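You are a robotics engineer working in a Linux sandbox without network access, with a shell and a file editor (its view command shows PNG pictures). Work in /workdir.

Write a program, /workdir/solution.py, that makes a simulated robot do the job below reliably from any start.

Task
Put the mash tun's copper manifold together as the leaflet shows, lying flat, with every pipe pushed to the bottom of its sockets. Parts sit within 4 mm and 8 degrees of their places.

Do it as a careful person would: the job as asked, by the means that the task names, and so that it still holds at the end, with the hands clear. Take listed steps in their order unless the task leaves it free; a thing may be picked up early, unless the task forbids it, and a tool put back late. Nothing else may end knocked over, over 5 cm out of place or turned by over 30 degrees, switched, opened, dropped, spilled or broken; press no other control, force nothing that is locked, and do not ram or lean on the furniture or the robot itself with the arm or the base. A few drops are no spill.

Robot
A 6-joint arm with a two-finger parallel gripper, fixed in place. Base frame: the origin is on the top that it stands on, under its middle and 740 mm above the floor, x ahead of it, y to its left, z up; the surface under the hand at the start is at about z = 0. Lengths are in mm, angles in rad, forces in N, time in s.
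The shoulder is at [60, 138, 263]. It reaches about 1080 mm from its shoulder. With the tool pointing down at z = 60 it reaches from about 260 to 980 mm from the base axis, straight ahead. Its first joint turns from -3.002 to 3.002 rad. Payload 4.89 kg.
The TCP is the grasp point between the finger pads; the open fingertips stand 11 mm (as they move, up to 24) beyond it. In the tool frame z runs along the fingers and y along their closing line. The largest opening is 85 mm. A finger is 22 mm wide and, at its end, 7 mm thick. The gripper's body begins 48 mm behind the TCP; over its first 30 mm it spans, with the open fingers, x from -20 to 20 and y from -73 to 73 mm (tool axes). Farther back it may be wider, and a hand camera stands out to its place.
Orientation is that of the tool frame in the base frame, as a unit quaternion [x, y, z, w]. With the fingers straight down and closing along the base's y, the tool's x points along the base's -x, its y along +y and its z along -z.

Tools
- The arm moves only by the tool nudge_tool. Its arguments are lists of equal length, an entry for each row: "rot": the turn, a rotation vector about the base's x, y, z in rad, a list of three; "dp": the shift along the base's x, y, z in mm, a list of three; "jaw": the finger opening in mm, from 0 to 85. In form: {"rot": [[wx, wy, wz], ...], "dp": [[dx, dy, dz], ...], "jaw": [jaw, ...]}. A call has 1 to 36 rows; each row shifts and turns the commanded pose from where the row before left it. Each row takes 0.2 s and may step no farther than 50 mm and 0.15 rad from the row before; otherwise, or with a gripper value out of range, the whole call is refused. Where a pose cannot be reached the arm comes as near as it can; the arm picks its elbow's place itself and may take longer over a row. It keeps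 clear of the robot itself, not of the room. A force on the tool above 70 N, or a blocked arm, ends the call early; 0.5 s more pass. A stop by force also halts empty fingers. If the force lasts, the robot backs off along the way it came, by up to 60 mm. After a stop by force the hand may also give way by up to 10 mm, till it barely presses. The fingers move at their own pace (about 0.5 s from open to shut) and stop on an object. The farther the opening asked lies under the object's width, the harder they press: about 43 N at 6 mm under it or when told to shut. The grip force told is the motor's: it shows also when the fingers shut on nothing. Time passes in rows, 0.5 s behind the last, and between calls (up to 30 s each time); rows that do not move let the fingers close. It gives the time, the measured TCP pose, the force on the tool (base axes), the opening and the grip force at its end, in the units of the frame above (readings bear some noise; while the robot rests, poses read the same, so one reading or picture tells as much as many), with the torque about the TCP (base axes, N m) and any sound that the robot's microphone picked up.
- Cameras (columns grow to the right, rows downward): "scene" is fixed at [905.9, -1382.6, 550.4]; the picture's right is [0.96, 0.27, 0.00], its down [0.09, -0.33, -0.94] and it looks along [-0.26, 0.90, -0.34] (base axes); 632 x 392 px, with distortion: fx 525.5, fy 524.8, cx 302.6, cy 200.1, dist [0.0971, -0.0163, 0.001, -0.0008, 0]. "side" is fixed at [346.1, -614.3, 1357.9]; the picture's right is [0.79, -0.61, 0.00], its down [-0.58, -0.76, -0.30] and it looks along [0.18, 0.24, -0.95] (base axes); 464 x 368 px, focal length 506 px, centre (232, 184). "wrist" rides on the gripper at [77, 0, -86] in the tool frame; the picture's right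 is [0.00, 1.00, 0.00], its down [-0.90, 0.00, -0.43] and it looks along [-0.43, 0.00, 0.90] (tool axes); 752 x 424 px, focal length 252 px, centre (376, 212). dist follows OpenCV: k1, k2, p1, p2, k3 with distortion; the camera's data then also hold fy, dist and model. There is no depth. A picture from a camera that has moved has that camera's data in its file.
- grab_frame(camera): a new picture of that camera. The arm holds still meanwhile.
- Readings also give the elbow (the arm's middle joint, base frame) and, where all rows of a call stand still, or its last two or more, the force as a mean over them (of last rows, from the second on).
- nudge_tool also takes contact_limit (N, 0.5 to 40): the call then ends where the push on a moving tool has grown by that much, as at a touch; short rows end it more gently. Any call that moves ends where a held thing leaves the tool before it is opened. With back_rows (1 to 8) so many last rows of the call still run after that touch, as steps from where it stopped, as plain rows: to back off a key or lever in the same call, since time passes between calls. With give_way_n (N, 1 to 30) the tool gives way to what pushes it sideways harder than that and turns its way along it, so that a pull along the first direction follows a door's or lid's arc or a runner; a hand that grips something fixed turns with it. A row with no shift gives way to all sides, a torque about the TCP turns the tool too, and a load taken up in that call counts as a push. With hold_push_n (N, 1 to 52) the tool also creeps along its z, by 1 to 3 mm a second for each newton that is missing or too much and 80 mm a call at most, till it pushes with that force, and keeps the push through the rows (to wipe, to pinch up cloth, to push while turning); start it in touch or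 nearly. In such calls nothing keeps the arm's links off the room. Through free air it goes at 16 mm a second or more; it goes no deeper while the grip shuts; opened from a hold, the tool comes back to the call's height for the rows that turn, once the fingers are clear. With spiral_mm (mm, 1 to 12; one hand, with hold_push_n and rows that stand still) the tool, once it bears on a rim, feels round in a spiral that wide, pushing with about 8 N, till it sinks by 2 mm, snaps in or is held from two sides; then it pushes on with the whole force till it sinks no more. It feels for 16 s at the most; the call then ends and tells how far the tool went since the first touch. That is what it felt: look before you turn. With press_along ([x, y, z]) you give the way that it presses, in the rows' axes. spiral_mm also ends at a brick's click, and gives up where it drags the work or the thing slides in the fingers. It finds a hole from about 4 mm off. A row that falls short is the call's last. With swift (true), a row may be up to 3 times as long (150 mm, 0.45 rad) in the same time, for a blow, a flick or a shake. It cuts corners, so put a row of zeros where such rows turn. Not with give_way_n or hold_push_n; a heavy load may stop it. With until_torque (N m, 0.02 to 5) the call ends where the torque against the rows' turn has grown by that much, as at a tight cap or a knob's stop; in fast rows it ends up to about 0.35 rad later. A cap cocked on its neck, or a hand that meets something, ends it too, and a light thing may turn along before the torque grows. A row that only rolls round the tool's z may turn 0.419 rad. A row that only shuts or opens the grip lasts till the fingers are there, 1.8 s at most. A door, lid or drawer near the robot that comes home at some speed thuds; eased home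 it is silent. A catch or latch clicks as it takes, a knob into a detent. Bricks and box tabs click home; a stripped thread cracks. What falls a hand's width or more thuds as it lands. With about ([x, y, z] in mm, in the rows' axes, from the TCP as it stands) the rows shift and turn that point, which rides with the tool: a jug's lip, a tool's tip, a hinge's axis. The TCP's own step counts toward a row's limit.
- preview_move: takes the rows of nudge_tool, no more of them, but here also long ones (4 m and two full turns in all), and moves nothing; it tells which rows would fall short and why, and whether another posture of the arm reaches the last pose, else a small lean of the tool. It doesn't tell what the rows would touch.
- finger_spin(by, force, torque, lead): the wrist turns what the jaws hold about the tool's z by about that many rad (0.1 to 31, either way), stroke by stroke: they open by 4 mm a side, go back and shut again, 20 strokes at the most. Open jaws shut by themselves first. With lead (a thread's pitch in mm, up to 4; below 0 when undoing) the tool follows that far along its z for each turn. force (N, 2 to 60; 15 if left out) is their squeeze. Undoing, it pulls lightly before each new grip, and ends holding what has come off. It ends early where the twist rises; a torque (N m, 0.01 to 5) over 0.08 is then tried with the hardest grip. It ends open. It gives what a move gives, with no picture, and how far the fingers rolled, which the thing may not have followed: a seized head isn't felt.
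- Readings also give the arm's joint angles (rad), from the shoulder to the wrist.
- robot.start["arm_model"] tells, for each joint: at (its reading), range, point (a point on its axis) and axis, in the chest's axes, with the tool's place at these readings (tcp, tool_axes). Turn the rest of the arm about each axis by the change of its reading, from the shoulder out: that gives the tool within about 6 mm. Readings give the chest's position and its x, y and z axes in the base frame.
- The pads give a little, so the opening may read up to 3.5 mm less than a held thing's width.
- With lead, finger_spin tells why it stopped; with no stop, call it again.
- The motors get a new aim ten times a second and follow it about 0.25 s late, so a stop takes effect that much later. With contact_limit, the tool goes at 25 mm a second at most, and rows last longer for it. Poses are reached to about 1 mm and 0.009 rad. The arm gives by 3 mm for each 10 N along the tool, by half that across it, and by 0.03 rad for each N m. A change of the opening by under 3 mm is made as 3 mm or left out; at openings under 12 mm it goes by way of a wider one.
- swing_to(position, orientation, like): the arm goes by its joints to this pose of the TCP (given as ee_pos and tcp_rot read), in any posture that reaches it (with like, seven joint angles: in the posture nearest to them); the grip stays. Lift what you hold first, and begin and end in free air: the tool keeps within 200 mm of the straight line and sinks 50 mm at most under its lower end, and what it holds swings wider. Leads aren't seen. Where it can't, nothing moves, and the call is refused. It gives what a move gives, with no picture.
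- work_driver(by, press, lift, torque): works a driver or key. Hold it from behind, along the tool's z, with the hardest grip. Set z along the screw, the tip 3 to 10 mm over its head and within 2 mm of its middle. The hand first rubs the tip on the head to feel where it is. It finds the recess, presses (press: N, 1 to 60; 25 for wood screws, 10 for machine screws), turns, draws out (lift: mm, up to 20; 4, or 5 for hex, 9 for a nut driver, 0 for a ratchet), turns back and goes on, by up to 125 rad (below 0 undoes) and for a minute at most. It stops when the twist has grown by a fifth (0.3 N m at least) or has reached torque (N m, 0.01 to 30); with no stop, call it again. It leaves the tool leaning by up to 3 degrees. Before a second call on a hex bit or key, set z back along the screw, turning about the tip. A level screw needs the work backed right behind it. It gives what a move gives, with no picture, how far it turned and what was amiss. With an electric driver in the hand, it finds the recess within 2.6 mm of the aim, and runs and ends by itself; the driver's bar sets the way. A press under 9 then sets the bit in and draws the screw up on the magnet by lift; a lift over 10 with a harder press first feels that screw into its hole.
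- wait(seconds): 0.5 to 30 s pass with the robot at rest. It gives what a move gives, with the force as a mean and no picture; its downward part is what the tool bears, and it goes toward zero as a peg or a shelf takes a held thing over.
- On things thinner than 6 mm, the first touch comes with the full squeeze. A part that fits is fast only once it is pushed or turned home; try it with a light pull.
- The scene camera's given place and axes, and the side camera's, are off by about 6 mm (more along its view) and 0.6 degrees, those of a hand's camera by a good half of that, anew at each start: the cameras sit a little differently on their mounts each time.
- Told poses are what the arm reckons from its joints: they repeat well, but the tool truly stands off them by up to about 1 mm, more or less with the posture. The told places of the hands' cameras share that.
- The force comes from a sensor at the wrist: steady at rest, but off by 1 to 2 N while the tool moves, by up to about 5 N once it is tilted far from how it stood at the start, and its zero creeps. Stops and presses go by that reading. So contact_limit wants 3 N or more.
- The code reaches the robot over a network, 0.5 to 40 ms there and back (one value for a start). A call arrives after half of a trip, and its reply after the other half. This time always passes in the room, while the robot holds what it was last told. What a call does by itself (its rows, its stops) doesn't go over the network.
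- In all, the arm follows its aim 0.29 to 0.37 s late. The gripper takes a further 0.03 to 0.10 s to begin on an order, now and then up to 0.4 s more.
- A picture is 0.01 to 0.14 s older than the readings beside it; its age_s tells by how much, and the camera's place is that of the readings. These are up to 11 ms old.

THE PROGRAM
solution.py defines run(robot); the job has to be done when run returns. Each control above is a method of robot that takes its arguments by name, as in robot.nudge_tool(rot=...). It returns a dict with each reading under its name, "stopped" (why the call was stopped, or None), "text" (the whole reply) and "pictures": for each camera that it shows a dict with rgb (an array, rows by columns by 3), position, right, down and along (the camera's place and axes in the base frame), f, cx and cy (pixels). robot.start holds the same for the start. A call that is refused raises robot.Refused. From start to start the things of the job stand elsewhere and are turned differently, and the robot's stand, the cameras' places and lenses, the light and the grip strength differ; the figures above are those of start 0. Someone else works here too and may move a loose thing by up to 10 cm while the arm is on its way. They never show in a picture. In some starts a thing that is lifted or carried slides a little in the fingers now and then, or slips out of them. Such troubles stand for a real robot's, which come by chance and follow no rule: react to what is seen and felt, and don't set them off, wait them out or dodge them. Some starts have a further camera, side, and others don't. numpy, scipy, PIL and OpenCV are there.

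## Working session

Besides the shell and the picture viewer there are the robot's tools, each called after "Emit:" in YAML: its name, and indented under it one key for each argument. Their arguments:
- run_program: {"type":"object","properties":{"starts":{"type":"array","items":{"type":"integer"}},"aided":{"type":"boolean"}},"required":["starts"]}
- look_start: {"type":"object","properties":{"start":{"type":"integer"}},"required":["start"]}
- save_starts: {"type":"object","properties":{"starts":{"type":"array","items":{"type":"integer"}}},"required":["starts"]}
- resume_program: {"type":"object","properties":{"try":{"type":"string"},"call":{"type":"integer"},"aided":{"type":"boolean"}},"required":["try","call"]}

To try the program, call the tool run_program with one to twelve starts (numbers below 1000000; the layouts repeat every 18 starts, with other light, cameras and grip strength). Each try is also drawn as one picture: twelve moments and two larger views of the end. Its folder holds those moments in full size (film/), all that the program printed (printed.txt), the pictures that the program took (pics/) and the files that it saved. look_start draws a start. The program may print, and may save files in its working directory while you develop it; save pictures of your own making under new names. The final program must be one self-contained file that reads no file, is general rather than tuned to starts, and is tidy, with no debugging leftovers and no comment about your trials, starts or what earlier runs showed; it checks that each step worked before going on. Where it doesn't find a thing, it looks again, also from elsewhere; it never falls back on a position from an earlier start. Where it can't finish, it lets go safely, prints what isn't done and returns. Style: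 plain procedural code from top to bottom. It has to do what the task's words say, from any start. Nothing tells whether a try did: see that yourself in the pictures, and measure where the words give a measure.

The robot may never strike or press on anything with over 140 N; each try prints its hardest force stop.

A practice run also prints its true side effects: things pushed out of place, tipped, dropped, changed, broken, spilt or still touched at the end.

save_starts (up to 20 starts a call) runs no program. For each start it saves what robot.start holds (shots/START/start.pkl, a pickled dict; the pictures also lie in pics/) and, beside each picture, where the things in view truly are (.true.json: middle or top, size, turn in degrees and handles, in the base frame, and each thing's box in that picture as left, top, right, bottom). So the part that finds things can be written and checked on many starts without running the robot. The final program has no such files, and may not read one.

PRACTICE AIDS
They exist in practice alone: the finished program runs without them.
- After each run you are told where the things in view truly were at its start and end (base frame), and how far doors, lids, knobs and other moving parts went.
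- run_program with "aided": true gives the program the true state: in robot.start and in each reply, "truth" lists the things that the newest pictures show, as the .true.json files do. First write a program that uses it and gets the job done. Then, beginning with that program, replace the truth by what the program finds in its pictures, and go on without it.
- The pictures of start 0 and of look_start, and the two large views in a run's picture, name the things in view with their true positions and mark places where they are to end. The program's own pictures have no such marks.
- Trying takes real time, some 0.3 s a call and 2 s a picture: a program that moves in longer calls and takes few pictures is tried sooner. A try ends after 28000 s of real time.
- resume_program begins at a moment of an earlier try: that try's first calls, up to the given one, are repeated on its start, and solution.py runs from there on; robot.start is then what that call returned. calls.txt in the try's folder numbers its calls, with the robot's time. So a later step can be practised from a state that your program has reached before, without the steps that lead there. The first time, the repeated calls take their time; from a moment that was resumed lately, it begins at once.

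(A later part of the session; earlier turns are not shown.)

Emit:
run_program:
  starts: [1009,2018,3027,4036,5045,6054,7063,8072,9081,10090]

```text
start 1009: the program ran to its end; ended at 667 s after 479 calls; force stops 0; side effects: none; picture: runs/035_start1009/film.png
truly, at the start (base frame, mm): four-way tee middle [607.0, -222.0, 22.0], turned 142.0 degrees; drilled pipe middle [521.0, -37.0, 17.0], turned -45.0 degrees; stop end middle [435.0, -123.0, 19.0], turned -45.0 degrees; drilled pipe middle [556.0, -72.0, 17.0], turned -45.0 degrees; stop end middle [470.0, -159.0, 19.0], turned -45.0 degrees; drilled pipe middle [591.0, -108.0, 17.0], turned -45.0 degrees; stop end middle [506.0, -194.0, 19.0], turned -45.0 degrees; short pipe middle [852.0, -350.0, 17.0], turned 45.0 degrees; elbow middle [1059.0, -273.0, 13.0], turned -26.0 degrees; short pipe middle [887.0, -315.0, 17.0], turned 45.0 degrees; elbow middle [898.0, -528.0, 13.0], turned -150.0 degrees; riser pipe middle [952.0, -380.0, 59.0], turned -45.0 degrees; hose tail middle [606.0, -359.0, 26.0], turned -10.0 degrees; grist tray middle [380.0, -9.0, 20.0], turned -45.0 degrees; fluted roller middle [415.0, 145.0, 23.0], turned -135.0 degrees; crank middle [312.0, 63.0, 11.0], turned 45.0 degrees
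truly, at the end (base frame, mm): four-way tee middle [596.0, -167.0, 22.0], turned 45.0 degrees; drilled pipe middle [714.0, -167.0, 13.0], turned -135.0 degrees; stop end middle [765.0, -218.0, 13.0], turned 44.0 degrees; drilled pipe middle [595.0, -286.0, 13.0], turned -135.0 degrees; stop end middle [646.0, -337.0, 13.0], turned 45.0 degrees; drilled pipe middle [654.0, -227.0, 13.0], turned 45.0 degrees; stop end middle [705.0, -278.0, 13.0], turned 45.0 degrees; short pipe middle [560.0, -191.0, 13.0], turned -45.0 degrees; elbow middle [542.0, -221.0, 13.0], turned 45.0 degrees; short pipe middle [619.0, -132.0, 13.0], turned 135.0 degrees; elbow middle [649.0, -114.0, 13.0], turned -134.0 degrees; riser pipe middle [590.0, -161.0, 78.0], turned -127.0 degrees; hose tail middle [590.0, -161.0, 138.0], turned -118.0 degrees; leaflet middle [879.0, -77.0, 133.0], turned -43.0 degrees; grist tray middle [380.0, -9.0, 20.0], turned -45.0 degrees
Setback: the elbow slipped out of the fingers
Setback: the elbow slipped out of the fingers
Setback: the drilled pipe slipped out of the fingers
The manifold is together.

start 2018: the program ran to its end; ended at 634 s after 454 calls; force stops 0; side effects: none; picture: runs/035_start2018/film.png
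truly, at the start (base frame, mm): four-way tee middle [669.0, -424.0, 22.0], turned 45.0 degrees; drilled pipe middle [415.0, 69.0, 17.0], turned -45.0 degrees; stop end middle [329.0, -17.0, 19.0], turned -45.0 degrees; drilled pipe middle [450.0, 34.0, 17.0], turned -45.0 degrees; stop end middle [364.0, -53.0, 19.0], turned -45.0 degrees; drilled pipe middle [485.0, -1.0, 17.0], turned -45.0 degrees; stop end middle [400.0, -88.0, 19.0], turned -45.0 degrees; short pipe middle [746.0, -244.0, 17.0], turned 45.0 degrees; elbow middle [533.0, -70.0, 13.0], turned 109.0 degrees; short pipe middle [781.0, -209.0, 17.0], turned 45.0 degrees; elbow middle [635.0, -211.0, 13.0], turned 129.0 degrees; riser pipe middle [846.0, -274.0, 59.0], turned -45.0 degrees; hose tail middle [846.0, -374.0, 26.0], turned -113.0 degrees
truly, at the end (base frame, mm): four-way tee middle [490.0, -60.0, 22.0], turned 45.0 degrees; drilled pipe middle [610.0, -59.0, 13.0], turned -135.0 degrees; stop end middle [661.0, -109.0, 13.0], turned -135.0 degrees; drilled pipe middle [491.0, -178.0, 13.0], turned -134.0 degrees; stop end middle [542.0, -229.0, 13.0], turned 46.0 degrees; drilled pipe middle [550.0, -119.0, 13.0], turned 46.0 degrees; stop end middle [602.0, -169.0, 13.0], turned 46.0 degrees; short pipe middle [455.0, -84.0, 13.0], turned 135.0 degrees; elbow middle [544.0, -6.0, 13.0], turned -43.0 degrees; short pipe middle [515.0, -24.0, 13.0], turned -45.0 degrees; elbow middle [437.0, -114.0, 13.0], turned 45.0 degrees; riser pipe middle [484.0, -55.0, 78.0], turned -92.0 degrees; hose tail middle [485.0, -55.0, 138.0], turned -141.0 degrees; leaflet middle [722.0, 56.0, 133.0], turned -47.0 degrees; grist tray middle [274.0, 97.0, 20.0], turned -45.0 degrees
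Setback: the stop end slipped out of the fingers
Setback: the stop end will not go onto the drilled pipe
The manifold is together.

start 3027: the program ran to its end; ended at 574 s after 425 calls; force stops 0; side effects: none; picture: runs/035_start3027/film.png
truly, at the start (base frame, mm): four-way tee middle [587.0, -218.0, 22.0], turned -27.0 degrees; drilled pipe middle [450.0, -37.0, 17.0], turned -45.0 degrees; stop end middle [364.0, -123.0, 19.0], turned -45.0 degrees; drilled pipe middle [485.0, -72.0, 17.0], turned -45.0 degrees; stop end middle [400.0, -159.0, 19.0], turned -45.0 degrees; drilled pipe middle [521.0, -108.0, 17.0], turned -45.0 degrees; stop end middle [435.0, -194.0, 19.0], turned -45.0 degrees; short pipe middle [781.0, -350.0, 17.0], turned 45.0 degrees; elbow middle [708.0, -519.0, 13.0], turned 63.0 degrees; short pipe middle [816.0, -315.0, 17.0], turned 45.0 degrees; elbow middle [618.0, -320.0, 13.0], turned 96.0 degrees; riser pipe middle [881.0, -380.0, 59.0], turned -45.0 degrees; hose tail middle [748.0, -449.0, 26.0], turned -153.0 degrees
truly, at the end (base frame, mm): four-way tee middle [526.0, -166.0, 22.0], turned 45.0 degrees; drilled pipe middle [646.0, -164.0, 13.0], turned -135.0 degrees; stop end middle [697.0, -216.0, 13.0], turned 45.0 degrees; drilled pipe middle [526.0, -285.0, 13.0], turned -135.0 degrees; stop end middle [576.0, -336.0, 13.0], turned 45.0 degrees; drilled pipe middle [586.0, -224.0, 13.0], turned 45.0 degrees; stop end middle [637.0, -275.0, 13.0], turned 45.0 degrees; short pipe middle [491.0, -189.0, 13.0], turned -45.0 degrees; elbow middle [581.0, -111.0, 13.0], turned -44.0 degrees; short pipe middle [551.0, -130.0, 13.0], turned 135.0 degrees; elbow middle [473.0, -219.0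, 13.0], turned 44.0 degrees; riser pipe middle [520.0, -160.0, 78.0], turned -90.0 degrees; hose tail middle [520.0, -160.0, 138.0], turned 101.0 degrees; leaflet middle [748.0, -54.0, 133.0], turned -44.0 degrees; grist tray middle [309.0, -9.0, 20.0], turned -45.0 degrees
Setback: the short pipe slipped out of the fingers
Setback: the short pipe slipped out of the fingers
Setback: the short pipe slipped out of the fingers
Setback: the hose tail slipped out of the fingers
Setback: the hose tail slipped out of the fingers
The manifold is together.

start 4036: the program ran to its end; ended at 571 s after 411 calls; force stops 0; side effects: none; picture: runs/035_start4036/film.png
truly, at the start (base frame, mm): four-way tee middle [678.0, -332.0, 22.0], turned -132.0 degrees; drilled pipe middle [415.0, -2.0, 17.0], turned -45.0 degrees; stop end middle [329.0, -88.0, 19.0], turned -45.0 degrees; drilled pipe middle [450.0, -37.0, 17.0], turned -45.0 degrees; stop end middle [364.0, -123.0, 19.0], turned -45.0 degrees; drilled pipe middle [485.0, -72.0, 17.0], turned -45.0 degrees; stop end middle [400.0, -159.0, 19.0], turned -45.0 degrees; short pipe middle [746.0, -315.0, 17.0], turned 45.0 degrees; elbow middle [523.0, -270.0, 13.0], turned -156.0 degrees; short pipe middle [781.0, -280.0, 17.0], turned 45.0 degrees; elbow middle [930.0, -410.0, 13.0], turned 146.0 degrees; riser pipe middle [846.0, -345.0, 59.0], turned -45.0 degrees; hose tail middle [596.0, -409.0, 26.0], turned 73.0 degrees
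truly, at the end (base frame, mm): four-way tee middle [488.0, -134.0, 22.0], turned 45.0 degrees; drilled pipe middle [606.0, -133.0, 13.0], turned -135.0 degrees; stop end middle [657.0, -184.0, 13.0], turned -134.0 degrees; drilled pipe middle [486.0, -253.0, 13.0], turned -135.0 degrees; stop end middle [538.0, -304.0, 13.0], turned 45.0 degrees; drilled pipe middle [547.0, -193.0, 13.0], turned 45.0 degrees; stop end middle [598.0, -244.0, 13.0], turned 45.0 degrees; short pipe middle [452.0, -158.0, 13.0], turned -45.0 degrees; elbow middle [433.0, -188.0, 13.0], turned 44.0 degrees; short pipe middle [511.0, -98.0, 13.0], turned 135.0 degrees; elbow middle [541.0, -80.0, 13.0], turned -45.0 degrees; riser pipe middle [482.0, -128.0, 78.0], turned -90.0 degrees; hose tail middle [482.0, -128.0, 138.0], turned 58.0 degrees; leaflet middle [758.0, -33.0, 133.0], turned -51.0 degrees; grist tray middle [274.0, 27.0, 20.0], turned -45.0 degrees
Setback: the short pipe slipped out of the fingers
Setback: the short pipe slipped out of the fingers
The manifold is together.

start 5045: the program ran to its end; ended at 588 s after 420 calls; force stops 0; side effects: none; picture: runs/035_start5045/film.png
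truly, at the start (base frame, mm): four-way tee middle [470.0, -362.0, 22.0], turned -50.0 degrees; drilled pipe middle [485.0, -1.0, 17.0], turned -45.0 degrees; stop end middle [400.0, -88.0, 19.0], turned -45.0 degrees; drilled pipe middle [521.0, -37.0, 17.0], turned -45.0 degrees; stop end middle [435.0, -123.0, 19.0], turned -45.0 degrees; drilled pipe middle [556.0, -72.0, 17.0], turned -45.0 degrees; stop end middle [470.0, -159.0, 19.0], turned -45.0 degrees; short pipe middle [816.0, -315.0, 17.0], turned 45.0 degrees; elbow middle [960.0, -393.0, 13.0], turned 41.0 degrees; short pipe middle [852.0, -280.0, 17.0], turned 45.0 degrees; elbow middle [549.0, -205.0, 13.0], turned 46.0 degrees; riser pipe middle [916.0, -345.0, 59.0], turned -45.0 degrees; hose tail middle [671.0, -356.0, 26.0], turned 158.0 degrees; grist tray middle [345.0, 27.0, 20.0], turned -45.0 degrees; crank middle [277.0, 98.0, 11.0], turned 45.0 degrees; leaflet middle [839.0, -41.0, 133.0], turned -44.0 degrees
truly, at the end (base frame, mm): four-way tee middle [564.0, -129.0, 22.0], turned 45.0 degrees; drilled pipe middle [683.0, -128.0, 13.0], turned 45.0 degrees; stop end middle [734.0, -179.0, 13.0], turned 45.0 degrees; drilled pipe middle [562.0, -248.0, 13.0], turned 45.0 degrees; stop end middle [614.0, -299.0, 13.0], turned 45.0 degrees; drilled pipe middle [623.0, -188.0, 13.0], turned 45.0 degrees; stop end middle [674.0, -239.0, 13.0], turned 45.0 degrees; short pipe middle [528.0, -153.0, 13.0], turned 133.0 degrees; elbow middle [617.0, -75.0, 13.0], turned -44.0 degrees; short pipe middle [588.0, -93.0, 13.0], turned 136.0 degrees; elbow middle [509.0, -183.0, 13.0], turned 44.0 degrees; riser pipe middle [558.0, -124.0, 78.0], turned 16.0 degrees; hose tail middle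 [558.0, -123.0, 138.0], turned 46.0 degrees; leaflet middle [839.0, -41.0, 133.0], turned -44.0 degrees; grist tray middle [345.0, 27.0, 20.0], turned -45.0 degrees
Setback: the short pipe slipped out of the fingers
Setback: the riser slipped out of the fingers
The manifold is together.

start 6054: the program ran to its end; ended at 470 s after 356 calls; force stops 0; side effects: none; picture: runs/035_start6054/film.png
truly, at the start (base frame, mm): four-way tee middle [760.0, -235.0, 22.0], turned -35.0 degrees; drilled pipe middle [485.0, -1.0, 17.0], turned -45.0 degrees; stop end middle [400.0, -88.0, 19.0], turned -45.0 degrees; drilled pipe middle [521.0, -37.0, 17.0], turned -45.0 degrees; stop end middle [435.0, -123.0, 19.0], turned -45.0 degrees; drilled pipe middle [556.0, -72.0, 17.0], turned -45.0 degrees; stop end middle [470.0, -159.0, 19.0], turned -45.0 degrees; short pipe middle [816.0, -315.0, 17.0], turned 45.0 degrees; elbow middle [555.0, -159.0, 13.0], turned -35.0 degrees; short pipe middle [852.0, -280.0, 17.0], turned 45.0 degrees; elbow middle [789.0, -452.0, 13.0], turned 137.0 degrees; riser pipe middle [916.0, -345.0, 59.0], turned -45.0 degrees; hose tail middle [616.0, -339.0, 26.0], turned 54.0 degrees; leaflet middle [776.0, -17.0, 133.0], turned -44.0 degrees; grist tray middle [345.0, 27.0, 20.0], turned -45.0 degrees; fluted roller middle [379.0, 180.0, 23.0], turned -135.0 degrees
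truly, at the end (base frame, mm): four-way tee middle [559.0, -133.0, 22.0], turned 45.0 degrees; drilled pipe middle [678.0, -132.0, 13.0], turned 45.0 degrees; stop end middle [729.0, -184.0, 13.0], turned 45.0 degrees; drilled pipe middle [558.0, -252.0, 13.0], turned -135.0 degrees; stop end middle [609.0, -303.0, 13.0], turned 45.0 degrees; drilled pipe middle [618.0, -192.0, 13.0], turned 45.0 degrees; stop end middle [669.0, -244.0, 13.0], turned 45.0 degrees; short pipe middle [523.0, -157.0, 13.0], turned -45.0 degrees; elbow middle [505.0, -187.0, 13.0], turned 44.0 degrees; short pipe middle [583.0, -97.0, 13.0], turned 135.0 degrees; elbow middle [613.0, -79.0, 13.0], turned -45.0 degrees; riser pipe middle [553.0, -127.0, 78.0], turned -90.0 degrees; hose tail middle [554.0, -127.0, 138.0], turned -59.0 degrees; leaflet middle [776.0, -17.0, 133.0], turned -44.0 degrees; grist tray middle [345.0, 27.0, 20.0], turned -45.0 degrees
The manifold is together.

start 7063: the program ran to its end; ended at 493 s after 334 calls; force stops 0; side effects: none; picture: runs/035_start7063/film.png
truly, at the start (base frame, mm): four-way tee middle [429.0, -241.0, 22.0], turned -146.0 degrees; drilled pipe middle [521.0, -37.0, 17.0], turned -45.0 degrees; stop end middle [435.0, -124.0, 19.0], turned -45.0 degrees; drilled pipe middle [556.0, -72.0, 17.0], turned -45.0 degrees; stop end middle [470.0, -159.0, 19.0], turned -45.0 degrees; drilled pipe middle [591.0, -108.0, 17.0], turned -45.0 degrees; stop end middle [506.0, -194.0, 19.0], turned -45.0 degrees; short pipe middle [852.0, -351.0, 17.0], turned 45.0 degrees; elbow middle [984.0, -488.0, 13.0], turned -84.0 degrees; short pipe middle [887.0, -315.0, 17.0], turned 45.0 degrees; elbow middle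 [745.0, -259.0, 13.0], turned -60.0 degrees; riser pipe middle [952.0, -380.0, 59.0], turned -45.0 degrees; hose tail middle [811.0, -507.0, 26.0], turned -78.0 degrees; grist tray middle [380.0, -9.0, 20.0], turned -45.0 degrees
truly, at the end (base frame, mm): four-way tee middle [598.0, -165.0, 22.0], turned 45.0 degrees; drilled pipe middle [717.0, -164.0, 13.0], turned 45.0 degrees; stop end middle [769.0, -215.0, 13.0], turned 45.0 degrees; drilled pipe middle [597.0, -284.0, 13.0], turned 45.0 degrees; stop end middle [648.0, -335.0, 13.0], turned 45.0 degrees; drilled pipe middle [657.0, -224.0, 13.0], turned 45.0 degrees; stop end middle [708.0, -275.0, 13.0], turned 45.0 degrees; short pipe middle [562.0, -189.0, 13.0], turned -45.0 degrees; elbow middle [652.0, -111.0, 13.0], turned -44.0 degrees; short pipe middle [622.0, -129.0, 13.0], turned 135.0 degrees; elbow middle [544.0, -219.0, 13.0], turned 45.0 degrees; riser pipe middle [592.0, -159.0, 78.0], turned -90.0 degrees; hose tail middle [592.0, -159.0, 138.0], turned -93.0 degrees; leaflet middle [802.0, -42.0, 133.0], turned -45.0 degrees; grist tray middle [380.0, -9.0, 20.0], turned -45.0 degrees
The manifold is together.

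start 8072: the program ran to its end; ended at 496 s after 352 calls; force stops 0; side effects: none; picture: runs/035_start8072/film.png
truly, at the start (base frame, mm): four-way tee middle [500.0, -123.0, 22.0], turned -166.0 degrees; drilled pipe middle [415.0, 69.0, 17.0], turned -45.0 degrees; stop end middle [329.0, -17.0, 19.0], turned -45.0 degrees; drilled pipe middle [450.0, 34.0, 17.0], turned -45.0 degrees; stop end middle [364.0, -53.0, 19.0], turned -45.0 degrees; drilled pipe middle [485.0, -1.0, 17.0], turned -45.0 degrees; stop end middle [400.0, -88.0, 19.0], turned -45.0 degrees; short pipe middle [746.0, -244.0, 17.0], turned 45.0 degrees; elbow middle [658.0, -155.0, 13.0], turned -18.0 degrees; short pipe middle [781.0, -209.0, 17.0], turned 45.0 degrees; elbow middle [580.0, -185.0, 13.0], turned -122.0 degrees; riser pipe middle [846.0, -274.0, 59.0], turned -45.0 degrees; hose tail middle [736.0, -310.0, 26.0], turned 117.0 degrees
truly, at the end (base frame, mm): four-way tee middle [491.0, -59.0, 22.0], turned 45.0 degrees; drilled pipe middle [610.0, -58.0, 13.0], turned 45.0 degrees; stop end middle [661.0, -110.0, 13.0], turned 45.0 degrees; drilled pipe middle [490.0, -178.0, 13.0], turned 45.0 degrees; stop end middle [542.0, -229.0, 13.0], turned 45.0 degrees; drilled pipe middle [550.0, -119.0, 13.0], turned 45.0 degrees; stop end middle [601.0, -170.0, 13.0], turned 45.0 degrees; short pipe middle [455.0, -83.0, 13.0], turned 135.0 degrees; elbow middle [545.0, -5.0, 13.0], turned -44.0 degrees; short pipe middle [515.0, -23.0, 13.0], turned -45.0 degrees; elbow middle [437.0, -113.0, 13.0], turned 44.0 degrees; riser pipe middle [485.0, -53.0, 78.0], turned -90.0 degrees; hose tail middle [485.0, -53.0, 138.0], turned 117.0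 degrees; leaflet middle [769.0, 21.0, 133.0], turned -46.0 degrees; grist tray middle [274.0, 97.0, 20.0], turned -45.0 degrees
The manifold is together.

start 9081: the program ran to its end; ended at 580 s after 413 calls; force stops 0; side effects: none; picture: runs/035_start9081/film.png
truly, at the start (base frame, mm): four-way tee middle [438.0, -283.0, 22.0], turned -109.0 degrees; drilled pipe middle [485.0, -72.0, 17.0], turned -45.0 degrees; stop end middle [400.0, -159.0, 19.0], turned -45.0 degrees; drilled pipe middle [521.0, -108.0, 17.0], turned -45.0 degrees; stop end middle [435.0, -194.0, 19.0], turned -45.0 degrees; drilled pipe middle [556.0, -143.0, 17.0], turned -45.0 degrees; stop end middle [470.0, -230.0, 19.0], turned -45.0 degrees; short pipe middle [816.0, -386.0, 17.0], turned 45.0 degrees; elbow middle [1018.0, -332.0, 13.0], turned 14.0 degrees; short pipe middle [852.0, -350.0, 17.0], turned 45.0 degrees; elbow middle [551.0, -245.0, 13.0], turned 116.0 degrees; riser pipe middle [916.0, -416.0, 59.0], turned -45.0 degrees; hose tail middle [729.0, -360.0, 26.0], turned 27.0 degrees
truly, at the end (base frame, mm): four-way tee middle [567.0, -196.0, 22.0], turned 45.0 degrees; drilled pipe middle [686.0, -195.0, 13.0], turned 45.0 degrees; stop end middle [737.0, -246.0, 13.0], turned 45.0 degrees; drilled pipe middle [566.0, -315.0, 13.0], turned -135.0 degrees; stop end middle [617.0, -366.0, 13.0], turned 45.0 degrees; drilled pipe middle [626.0, -255.0, 13.0], turned 45.0 degrees; stop end middle [677.0, -306.0, 13.0], turned 45.0 degrees; short pipe middle [531.0, -220.0, 13.0], turned 135.0 degrees; elbow middle [621.0, -142.0, 13.0], turned -45.0 degrees; short pipe middle [591.0, -160.0, 13.0], turned 135.0 degrees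; elbow middle [513.0, -250.0, 13.0], turned 45.0 degrees; riser pipe middle [561.0, -190.0, 78.0], turned 29.0 degrees; hose tail middle [561.0, -190.0, 138.0], turned -88.0 degrees; leaflet middle [823.0, -120.0, 133.0], turned -45.0 degrees; grist tray middle [345.0, -44.0, 20.0], turned -45.0 degrees
The manifold is together.

start 10090: the program ran to its end; ended at 484 s after 344 calls; force stops 0; side effects: none; picture: runs/035_start10090/film.png
truly, at the start (base frame, mm): four-way tee middle [777.0, -439.0, 22.0], turned 13.0 degrees; drilled pipe middle [485.0, -72.0, 17.0], turned -45.0 degrees; stop end middle [400.0, -159.0, 19.0], turned -45.0 degrees; drilled pipe middle [521.0, -108.0, 17.0], turned -45.0 degrees; stop end middle [435.0, -194.0, 19.0], turned -45.0 degrees; drilled pipe middle [556.0, -143.0, 17.0], turned -45.0 degrees; stop end middle [470.0, -230.0, 19.0], turned -45.0 degrees; short pipe middle [816.0, -386.0, 17.0], turned 45.0 degrees; elbow middle [592.0, -349.0, 13.0], turned 52.0 degrees; short pipe middle [852.0, -350.0, 17.0], turned 45.0 degrees; elbow middle [946.0, -527.0, 13.0], turned 6.0 degrees; riser pipe middle [916.0, -416.0, 59.0], turned -45.0 degrees; hose tail middle [674.0, -467.0, 26.0], turned 36.0 degrees; grist tray middle [345.0, -44.0, 20.0], turned -45.0 degrees; fluted roller middle [379.0, 110.0, 23.0], turned -135.0 degrees; crank middle [277.0, 27.0, 11.0], turned 45.0 degrees
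truly, at the end (base frame, mm): four-way tee middle [561.0, -203.0, 22.0], turned 45.0 degrees; drilled pipe middle [680.0, -202.0, 13.0], turned -136.0 degrees; stop end middle [730.0, -253.0, 13.0], turned 45.0 degrees; drilled pipe middle [559.0, -322.0, 13.0], turned -135.0 degrees; stop end middle [610.0, -373.0, 13.0], turned 45.0 degrees; drilled pipe middle [620.0, -262.0, 13.0], turned 45.0 degrees; stop end middle [670.0, -314.0, 13.0], turned 45.0 degrees; short pipe middle [525.0, -227.0, 13.0], turned -46.0 degrees; elbow middle [506.0, -257.0, 13.0], turned 45.0 degrees; short pipe middle [585.0, -166.0, 13.0], turned 136.0 degrees; elbow middle [615.0, -148.0, 13.0], turned -44.0 degrees; riser pipe middle [555.0, -197.0, 78.0], turned -90.0 degrees; hose tail middle [555.0, -197.0, 138.0], turned 15.0 degrees; leaflet middle [808.0, -121.0, 133.0], turned -45.0 degrees; grist tray middle [345.0, -44.0, 20.0], turned -45.0 degrees
The manifold is together.
```

```bash
cd /workdir; md5sum solution.py; wc -l solution.py; ls runs | tail -15; ls runs/035_start1009* | head
```

```text
4766c4825e3e215c0fa5209024fd898f  solution.py
1673 solution.py
034_start68
034_start69
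034_start70
034_start71
034_start72
035_start1009
035_start10090
035_start2018
035_start3027
035_start4036
035_start5045
035_start6054
035_start7063
035_start8072
035_start9081
runs/035_start1009:
calls.txt
film
film.png
pics
printed.txt
solution.py

runs/035_start10090:
calls.txt
```

View /workdir/runs/035_start3027/film.png

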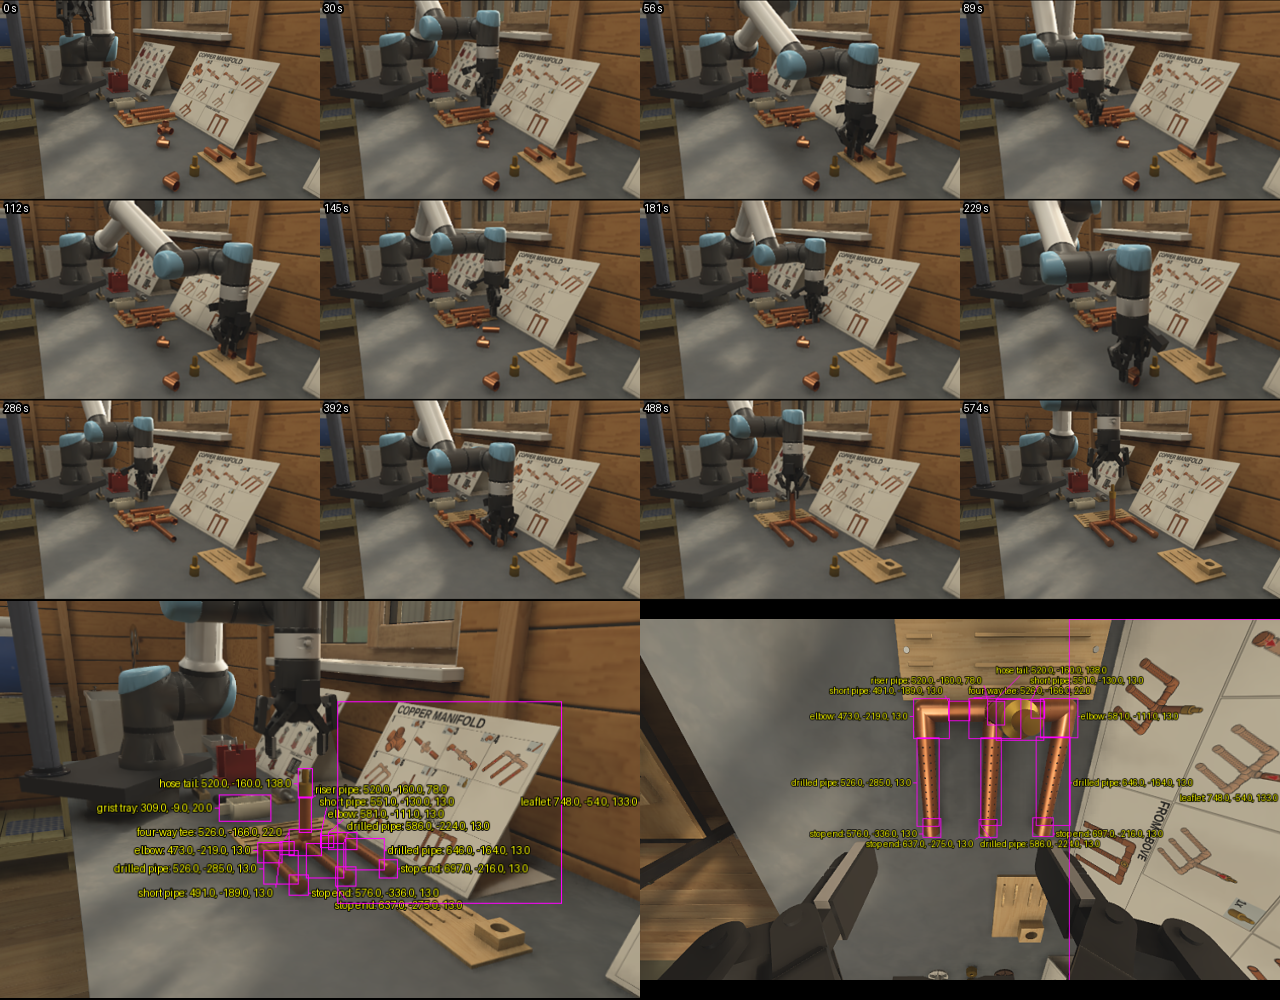

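```bash
cd /workdir; cat runs/035_start3027/printed.txt; cat dev/score.py; sed -n 1,200p solution.py
```

```text
Setback: the short pipe slipped out of the fingers
Setback: the short pipe slipped out of the fingers
Setback: the short pipe slipped out of the fingers
Setback: the hose tail slipped out of the fingers
Setback: the hose tail slipped out of the fingers
The manifold is together.
# score.py RUNPREFIX : compares the last aided truth with the ideal manifold, lists troubles
import pickle,glob,numpy as np,sys,re
def score(T):
    tee=[x for x in T if x['name']=='four-way tee']
    if not tee: return 'no tee'
    U=np.array([1,-1,0])/2**.5; V=np.array([1,1,0])/2**.5; Z=np.array([0,0,1.])
    o=np.array(tee[0]['centre'],float)-8.5*U-8.5*Z
    ideal={'short pipe':[(0,42,0),(0,-42,0)],'elbow':[(8.5,75.5,0),(8.5,-75.5,0)],'drilled pipe':[(92,v,0) for v in(-84,0,84)],'stop end':[(164,v,0) for v in(-84,0,84)],'riser pipe':[(0,0,64.5)],'hose tail':[(0,0,125)]}
    worst=(0,)
    for k,L in ideal.items():
        for q in L:
            E=[np.array([(np.array(x['centre'])-o)@a for a in (U,V,Z)])-q for x in T if x['name']==k]
            e=min(E,key=np.linalg.norm) if E else np.array([99.,0,0])
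            worst=max(worst,(np.linalg.norm(e),k,tuple(e.round(1).tolist())))
    return 'worst %.1f %s %s tee yaw %s'%(*worst,tee[0]['yaw'])
if __name__=='__main__':
  for d in sorted(glob.glob('/workdir/runs/%s*_start*'%sys.argv[1])):
    try: D=pickle.load(open(d+'/log.pkl','rb'))
    except Exception as e: print(d,e); continue
    L=open(d+'/log.txt').read()
    T={}
    for s in D['shots'][-3:]:
        for x in s.get('truth') or []: T[(x['name'],tuple(x['centre']))]=x
    n=int(d.split('start')[-1])
    print(d.split('/')[-1],'L%d'%(n%18),'%.0fs'%D['shots'][-1]['time'],score(list(T.values())),{k:L.count(k) for k in('SLIP','missed','stroke','dragged','poked','ruled','Setback','Traceback','Not done') if k in L},
          'retries',len(re.findall('push gap',L))-8,len(re.findall('pressed',L))-6,len(re.findall('lowered',L))-2)
"""Put the mash tun's copper manifold together, in the order of its leaflet.

The joints are loose slip fits, so the manifold is built where it is to stay: flat on the
bench, with its back along the edge of the screwed-down pipe board, which takes the pushes.
Every part is found, and every joint is checked, by fitting its outline in the wrist camera.
Lengths are in mm and angles in rad, in the robot's base frame.
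"""
from functools import lru_cache
from itertools import islice, product
from types import SimpleNamespace

import cv2
import numpy as np
from scipy import ndimage
from scipy.spatial.transform import Rotation

X, Y, Z = np.eye(3)
st = SimpleNamespace()


class Trouble(Exception):
    """A step did not work."""


# ---------------------------------------------------------------- geometry

def unit(v):
    return v / np.linalg.norm(v, axis=-1, keepdims=True)


def cross(a, b):
    return np.array([a[1] * b[2] - a[2] * b[1], a[2] * b[0] - a[0] * b[2], a[0] * b[1] - a[1] * b[0]])


def wrap(angle):
    return (angle + np.pi) % (2 * np.pi) - np.pi


def level(angle):
    """The level unit vector with this bearing."""
    return np.array([np.cos(angle), np.sin(angle), 0.0])


def bearing(v):
    return np.arctan2(v[1], v[0])


def flat(v):
    return v * np.array([1.0, 1.0, 0.0])


def turn(vector):
    return Rotation.from_rotvec(vector).as_matrix()


def rotvec(R):
    return Rotation.from_matrix(R).as_rotvec()


def hand(heading, lean=(0.0, 0.0, 0.0)):
    """The tool pointing down with its camera looking along `heading`, then leant."""
    x = -level(heading)
    return turn(lean) @ np.column_stack([x, np.cross(-Z, x), -Z])


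def tilt(towards, angle):
    """The turn that swings something that points down this far towards a bearing."""
    return angle * level(towards - np.pi / 2)


def heading_and_lean(R):
    axis = np.cross(-Z, R[:, 2])
    lean = axis / np.sinc(np.arccos(np.clip(-R[2, 2], -1, 1)) / np.pi)
    return bearing(-(turn(-lean) @ R)[:, 0]), lean


# ---------------------------------------------------------------- the arm

def read_arm(model):
    """Link lengths and joint ranges from the robot's description of itself."""
    point = np.array(model["point"]) + st.reply["chest position"]
    tcp = np.array(model["tcp"]) + st.reply["chest position"]
    side, tool_z = np.array(model["axis"][1]), np.array(model["tool_axes"][2])

    def span(a, b):
        return np.linalg.norm(np.cross(point[b] - point[a], side))

    tool = (tcp - point[5]) @ tool_z
    st.arm = SimpleNamespace(
        shoulder=point[0], upper=span(1, 3), fore=span(3, 4), tool=tool,
        aside=(point[5] - point[0]) @ side, wrist_side=(point[5] - point[4]) @ side,
        wrist=np.linalg.norm(tcp - tool * tool_z - point[5]),
        bend=model["range"][3], roll=model["range"][6][1])


def posture(p, R):
    """The wrist and forearm at a tool pose, its roll, and how far it is from full stretch or the robot's body."""
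    a = st.arm
    hub = p - a.tool * R[:, 2]
    out = flat(hub - a.shoulder)
    base = bearing(out) - np.arcsin(min(1.0, a.aside / np.linalg.norm(out)))
    side = level(base + np.pi / 2)
    back = unit(cross(side, R[:, 2]))
    wrist = hub + a.wrist * back
    inward = a.shoulder + a.aside * side - wrist
    stretch = np.linalg.norm(inward)
    longest, shortest = np.sqrt(a.upper ** 2 + a.fore ** 2 + 2 * a.upper * a.fore * np.cos(a.bend))
    along = min(1.0, (a.fore ** 2 + stretch ** 2 - a.upper ** 2) / (2 * a.fore * stretch))
    forearm = (along * inward + np.sqrt(max(0.0, 1 - along ** 2)) * cross(side, inward)) / stretch
    body = min(np.linalg.norm(out) - 290.0, 300 * (0.8 - bearing(out)), 300 * (1.5 + bearing(out)))
    return SimpleNamespace(
        base=base, roll=np.arctan2(cross(back, R[:, 0]) @ R[:, 2], back @ R[:, 0]),
        spare=min(longest - stretch, stretch - shortest, body),
        joints=np.array([hub, wrist] + [wrist - a.wrist_side * side + d * forearm for d in (0, 70, 140, 210)]))


def reachable(p, R, spare=4.0):
    q = posture(p, R)
    return q.spare > spare and abs(q.roll) < st.arm.roll - 0.08


def tool_pose():
    """The measured pose of the tool."""
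    return np.array(st.reply["ee_pos"], float), Rotation.from_quat(st.reply["tcp_rot"]).as_matrix()


def path(p0, R0, p1, R1, step, swing=0.14):
    """Poses along a straight way, with the wrist rolled the way round that its joint allows."""
    ends = []
    for p, R in ((p0, R0), (p1, R1)):
        q = posture(p, R)
        heading, lean = heading_and_lean(R)
        ends.append((q.base - q.roll + wrap(heading - q.base + q.roll), lean))
    (h0, l0), (h1, l1) = ends
    angle = abs(h1 - h0) + np.linalg.norm(l1 - l0)
    n = int(np.ceil(max(np.linalg.norm(p1 - p0) / step, angle / swing, 1e-6)))
    return [(p0 + (p1 - p0) * t, hand(h0 + (h1 - h0) * t, l0 + (l1 - l0) * t))
            for t in np.arange(1, n + 1) / n]


def move(*legs, jaw=None, step=45.0, rest=0, **limits):
    """Go through poses (p, R) or (p, R, step); True if nothing stopped the arm."""
    if jaw is not None:
        st.jaw = float(np.clip(jaw, 0.0, 85.0))
    poses = [st.aim]
    for leg in legs:
        if len(poses) > 1:
            poses.append(poses[-1])
        poses += path(*poses[-1], leg[0], leg[1], leg[2] if len(leg) > 2 else step)
    poses += [poses[-1]] * max(rest, 2 - len(poses))
    for k in range(0, len(poses) - 1, 36):
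        pairs = list(zip(poses[k:k + 36], poses[k + 1:k + 37]))
        st.reply = st.robot.nudge_tool(
            rot=[rotvec(b[1] @ a[1].T).tolist() for a, b in pairs],
            dp=[(b[0] - a[0]).tolist() for a, b in pairs], jaw=[st.jaw] * len(pairs), **limits)
        follow_aim(pairs[0][0], pairs[-1][1], bool(limits))
        follow_load()
        if st.reply["stopped"] or "out of reach" in st.reply["text"]:
            return False
    return True


def shift(offset, **options):
    return move((st.aim[0] + offset, st.aim[1]), **options)


def follow_aim(start, end, feeling):
    """Keep track of the commanded pose, about which the joints stick and slip by a millimetre."""
    (p, R), way = tool_pose(), end[0] - start[0]
    miss, twist = p - end[0], rotvec(R @ end[1].T)
    if st.reply["stopped"] and way.any():
        end = end[0] + unit(way) * (unit(way) @ miss), end[1]
        miss = p - end[0]
    share = 0.25 * (not feeling and np.linalg.norm(way) > 5)
    if np.linalg.norm(miss) > 4 or np.linalg.norm(twist) > 0.03:
        share = 1.0
    st.aim = end[0] + share * miss, turn(share * twist) @ end[1]


def follow_load():
    """Keep track of what the hand holds, and notice when it is gone."""
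    t = st.held
    if t is None:
        return
    p, R = tool_pose()
    t.p, t.R = p + R @ t.hold[0], R @ t.hold[1]
    if st.reply["grip_width"] < t.width - 5.0:
        st.held, t.lost = None, True
        raise Trouble(f"the {t.kind} slipped out of the fingers")


# ---------------------------------------------------------------- shapes

ARM, SOCKET, PITCH = 30.0, 18.0, 84.0      # a fitting's arm, a socket's depth, prong to prong
PIPE_R, FITTING_R, BOARD = 11.0, 13.0, 6.0
LENGTH = {"short pipe": 60.0, "drilled pipe": 160.0, "riser": 105.0, "stop end": 20.0, "hose tail": 52.0}
FACETS = unit(np.array([d for d in np.ndindex(5, 5, 5) if np.gcd.reduce(np.array(d) - 2) == 1]) - 2.0)


def solid(points):
```

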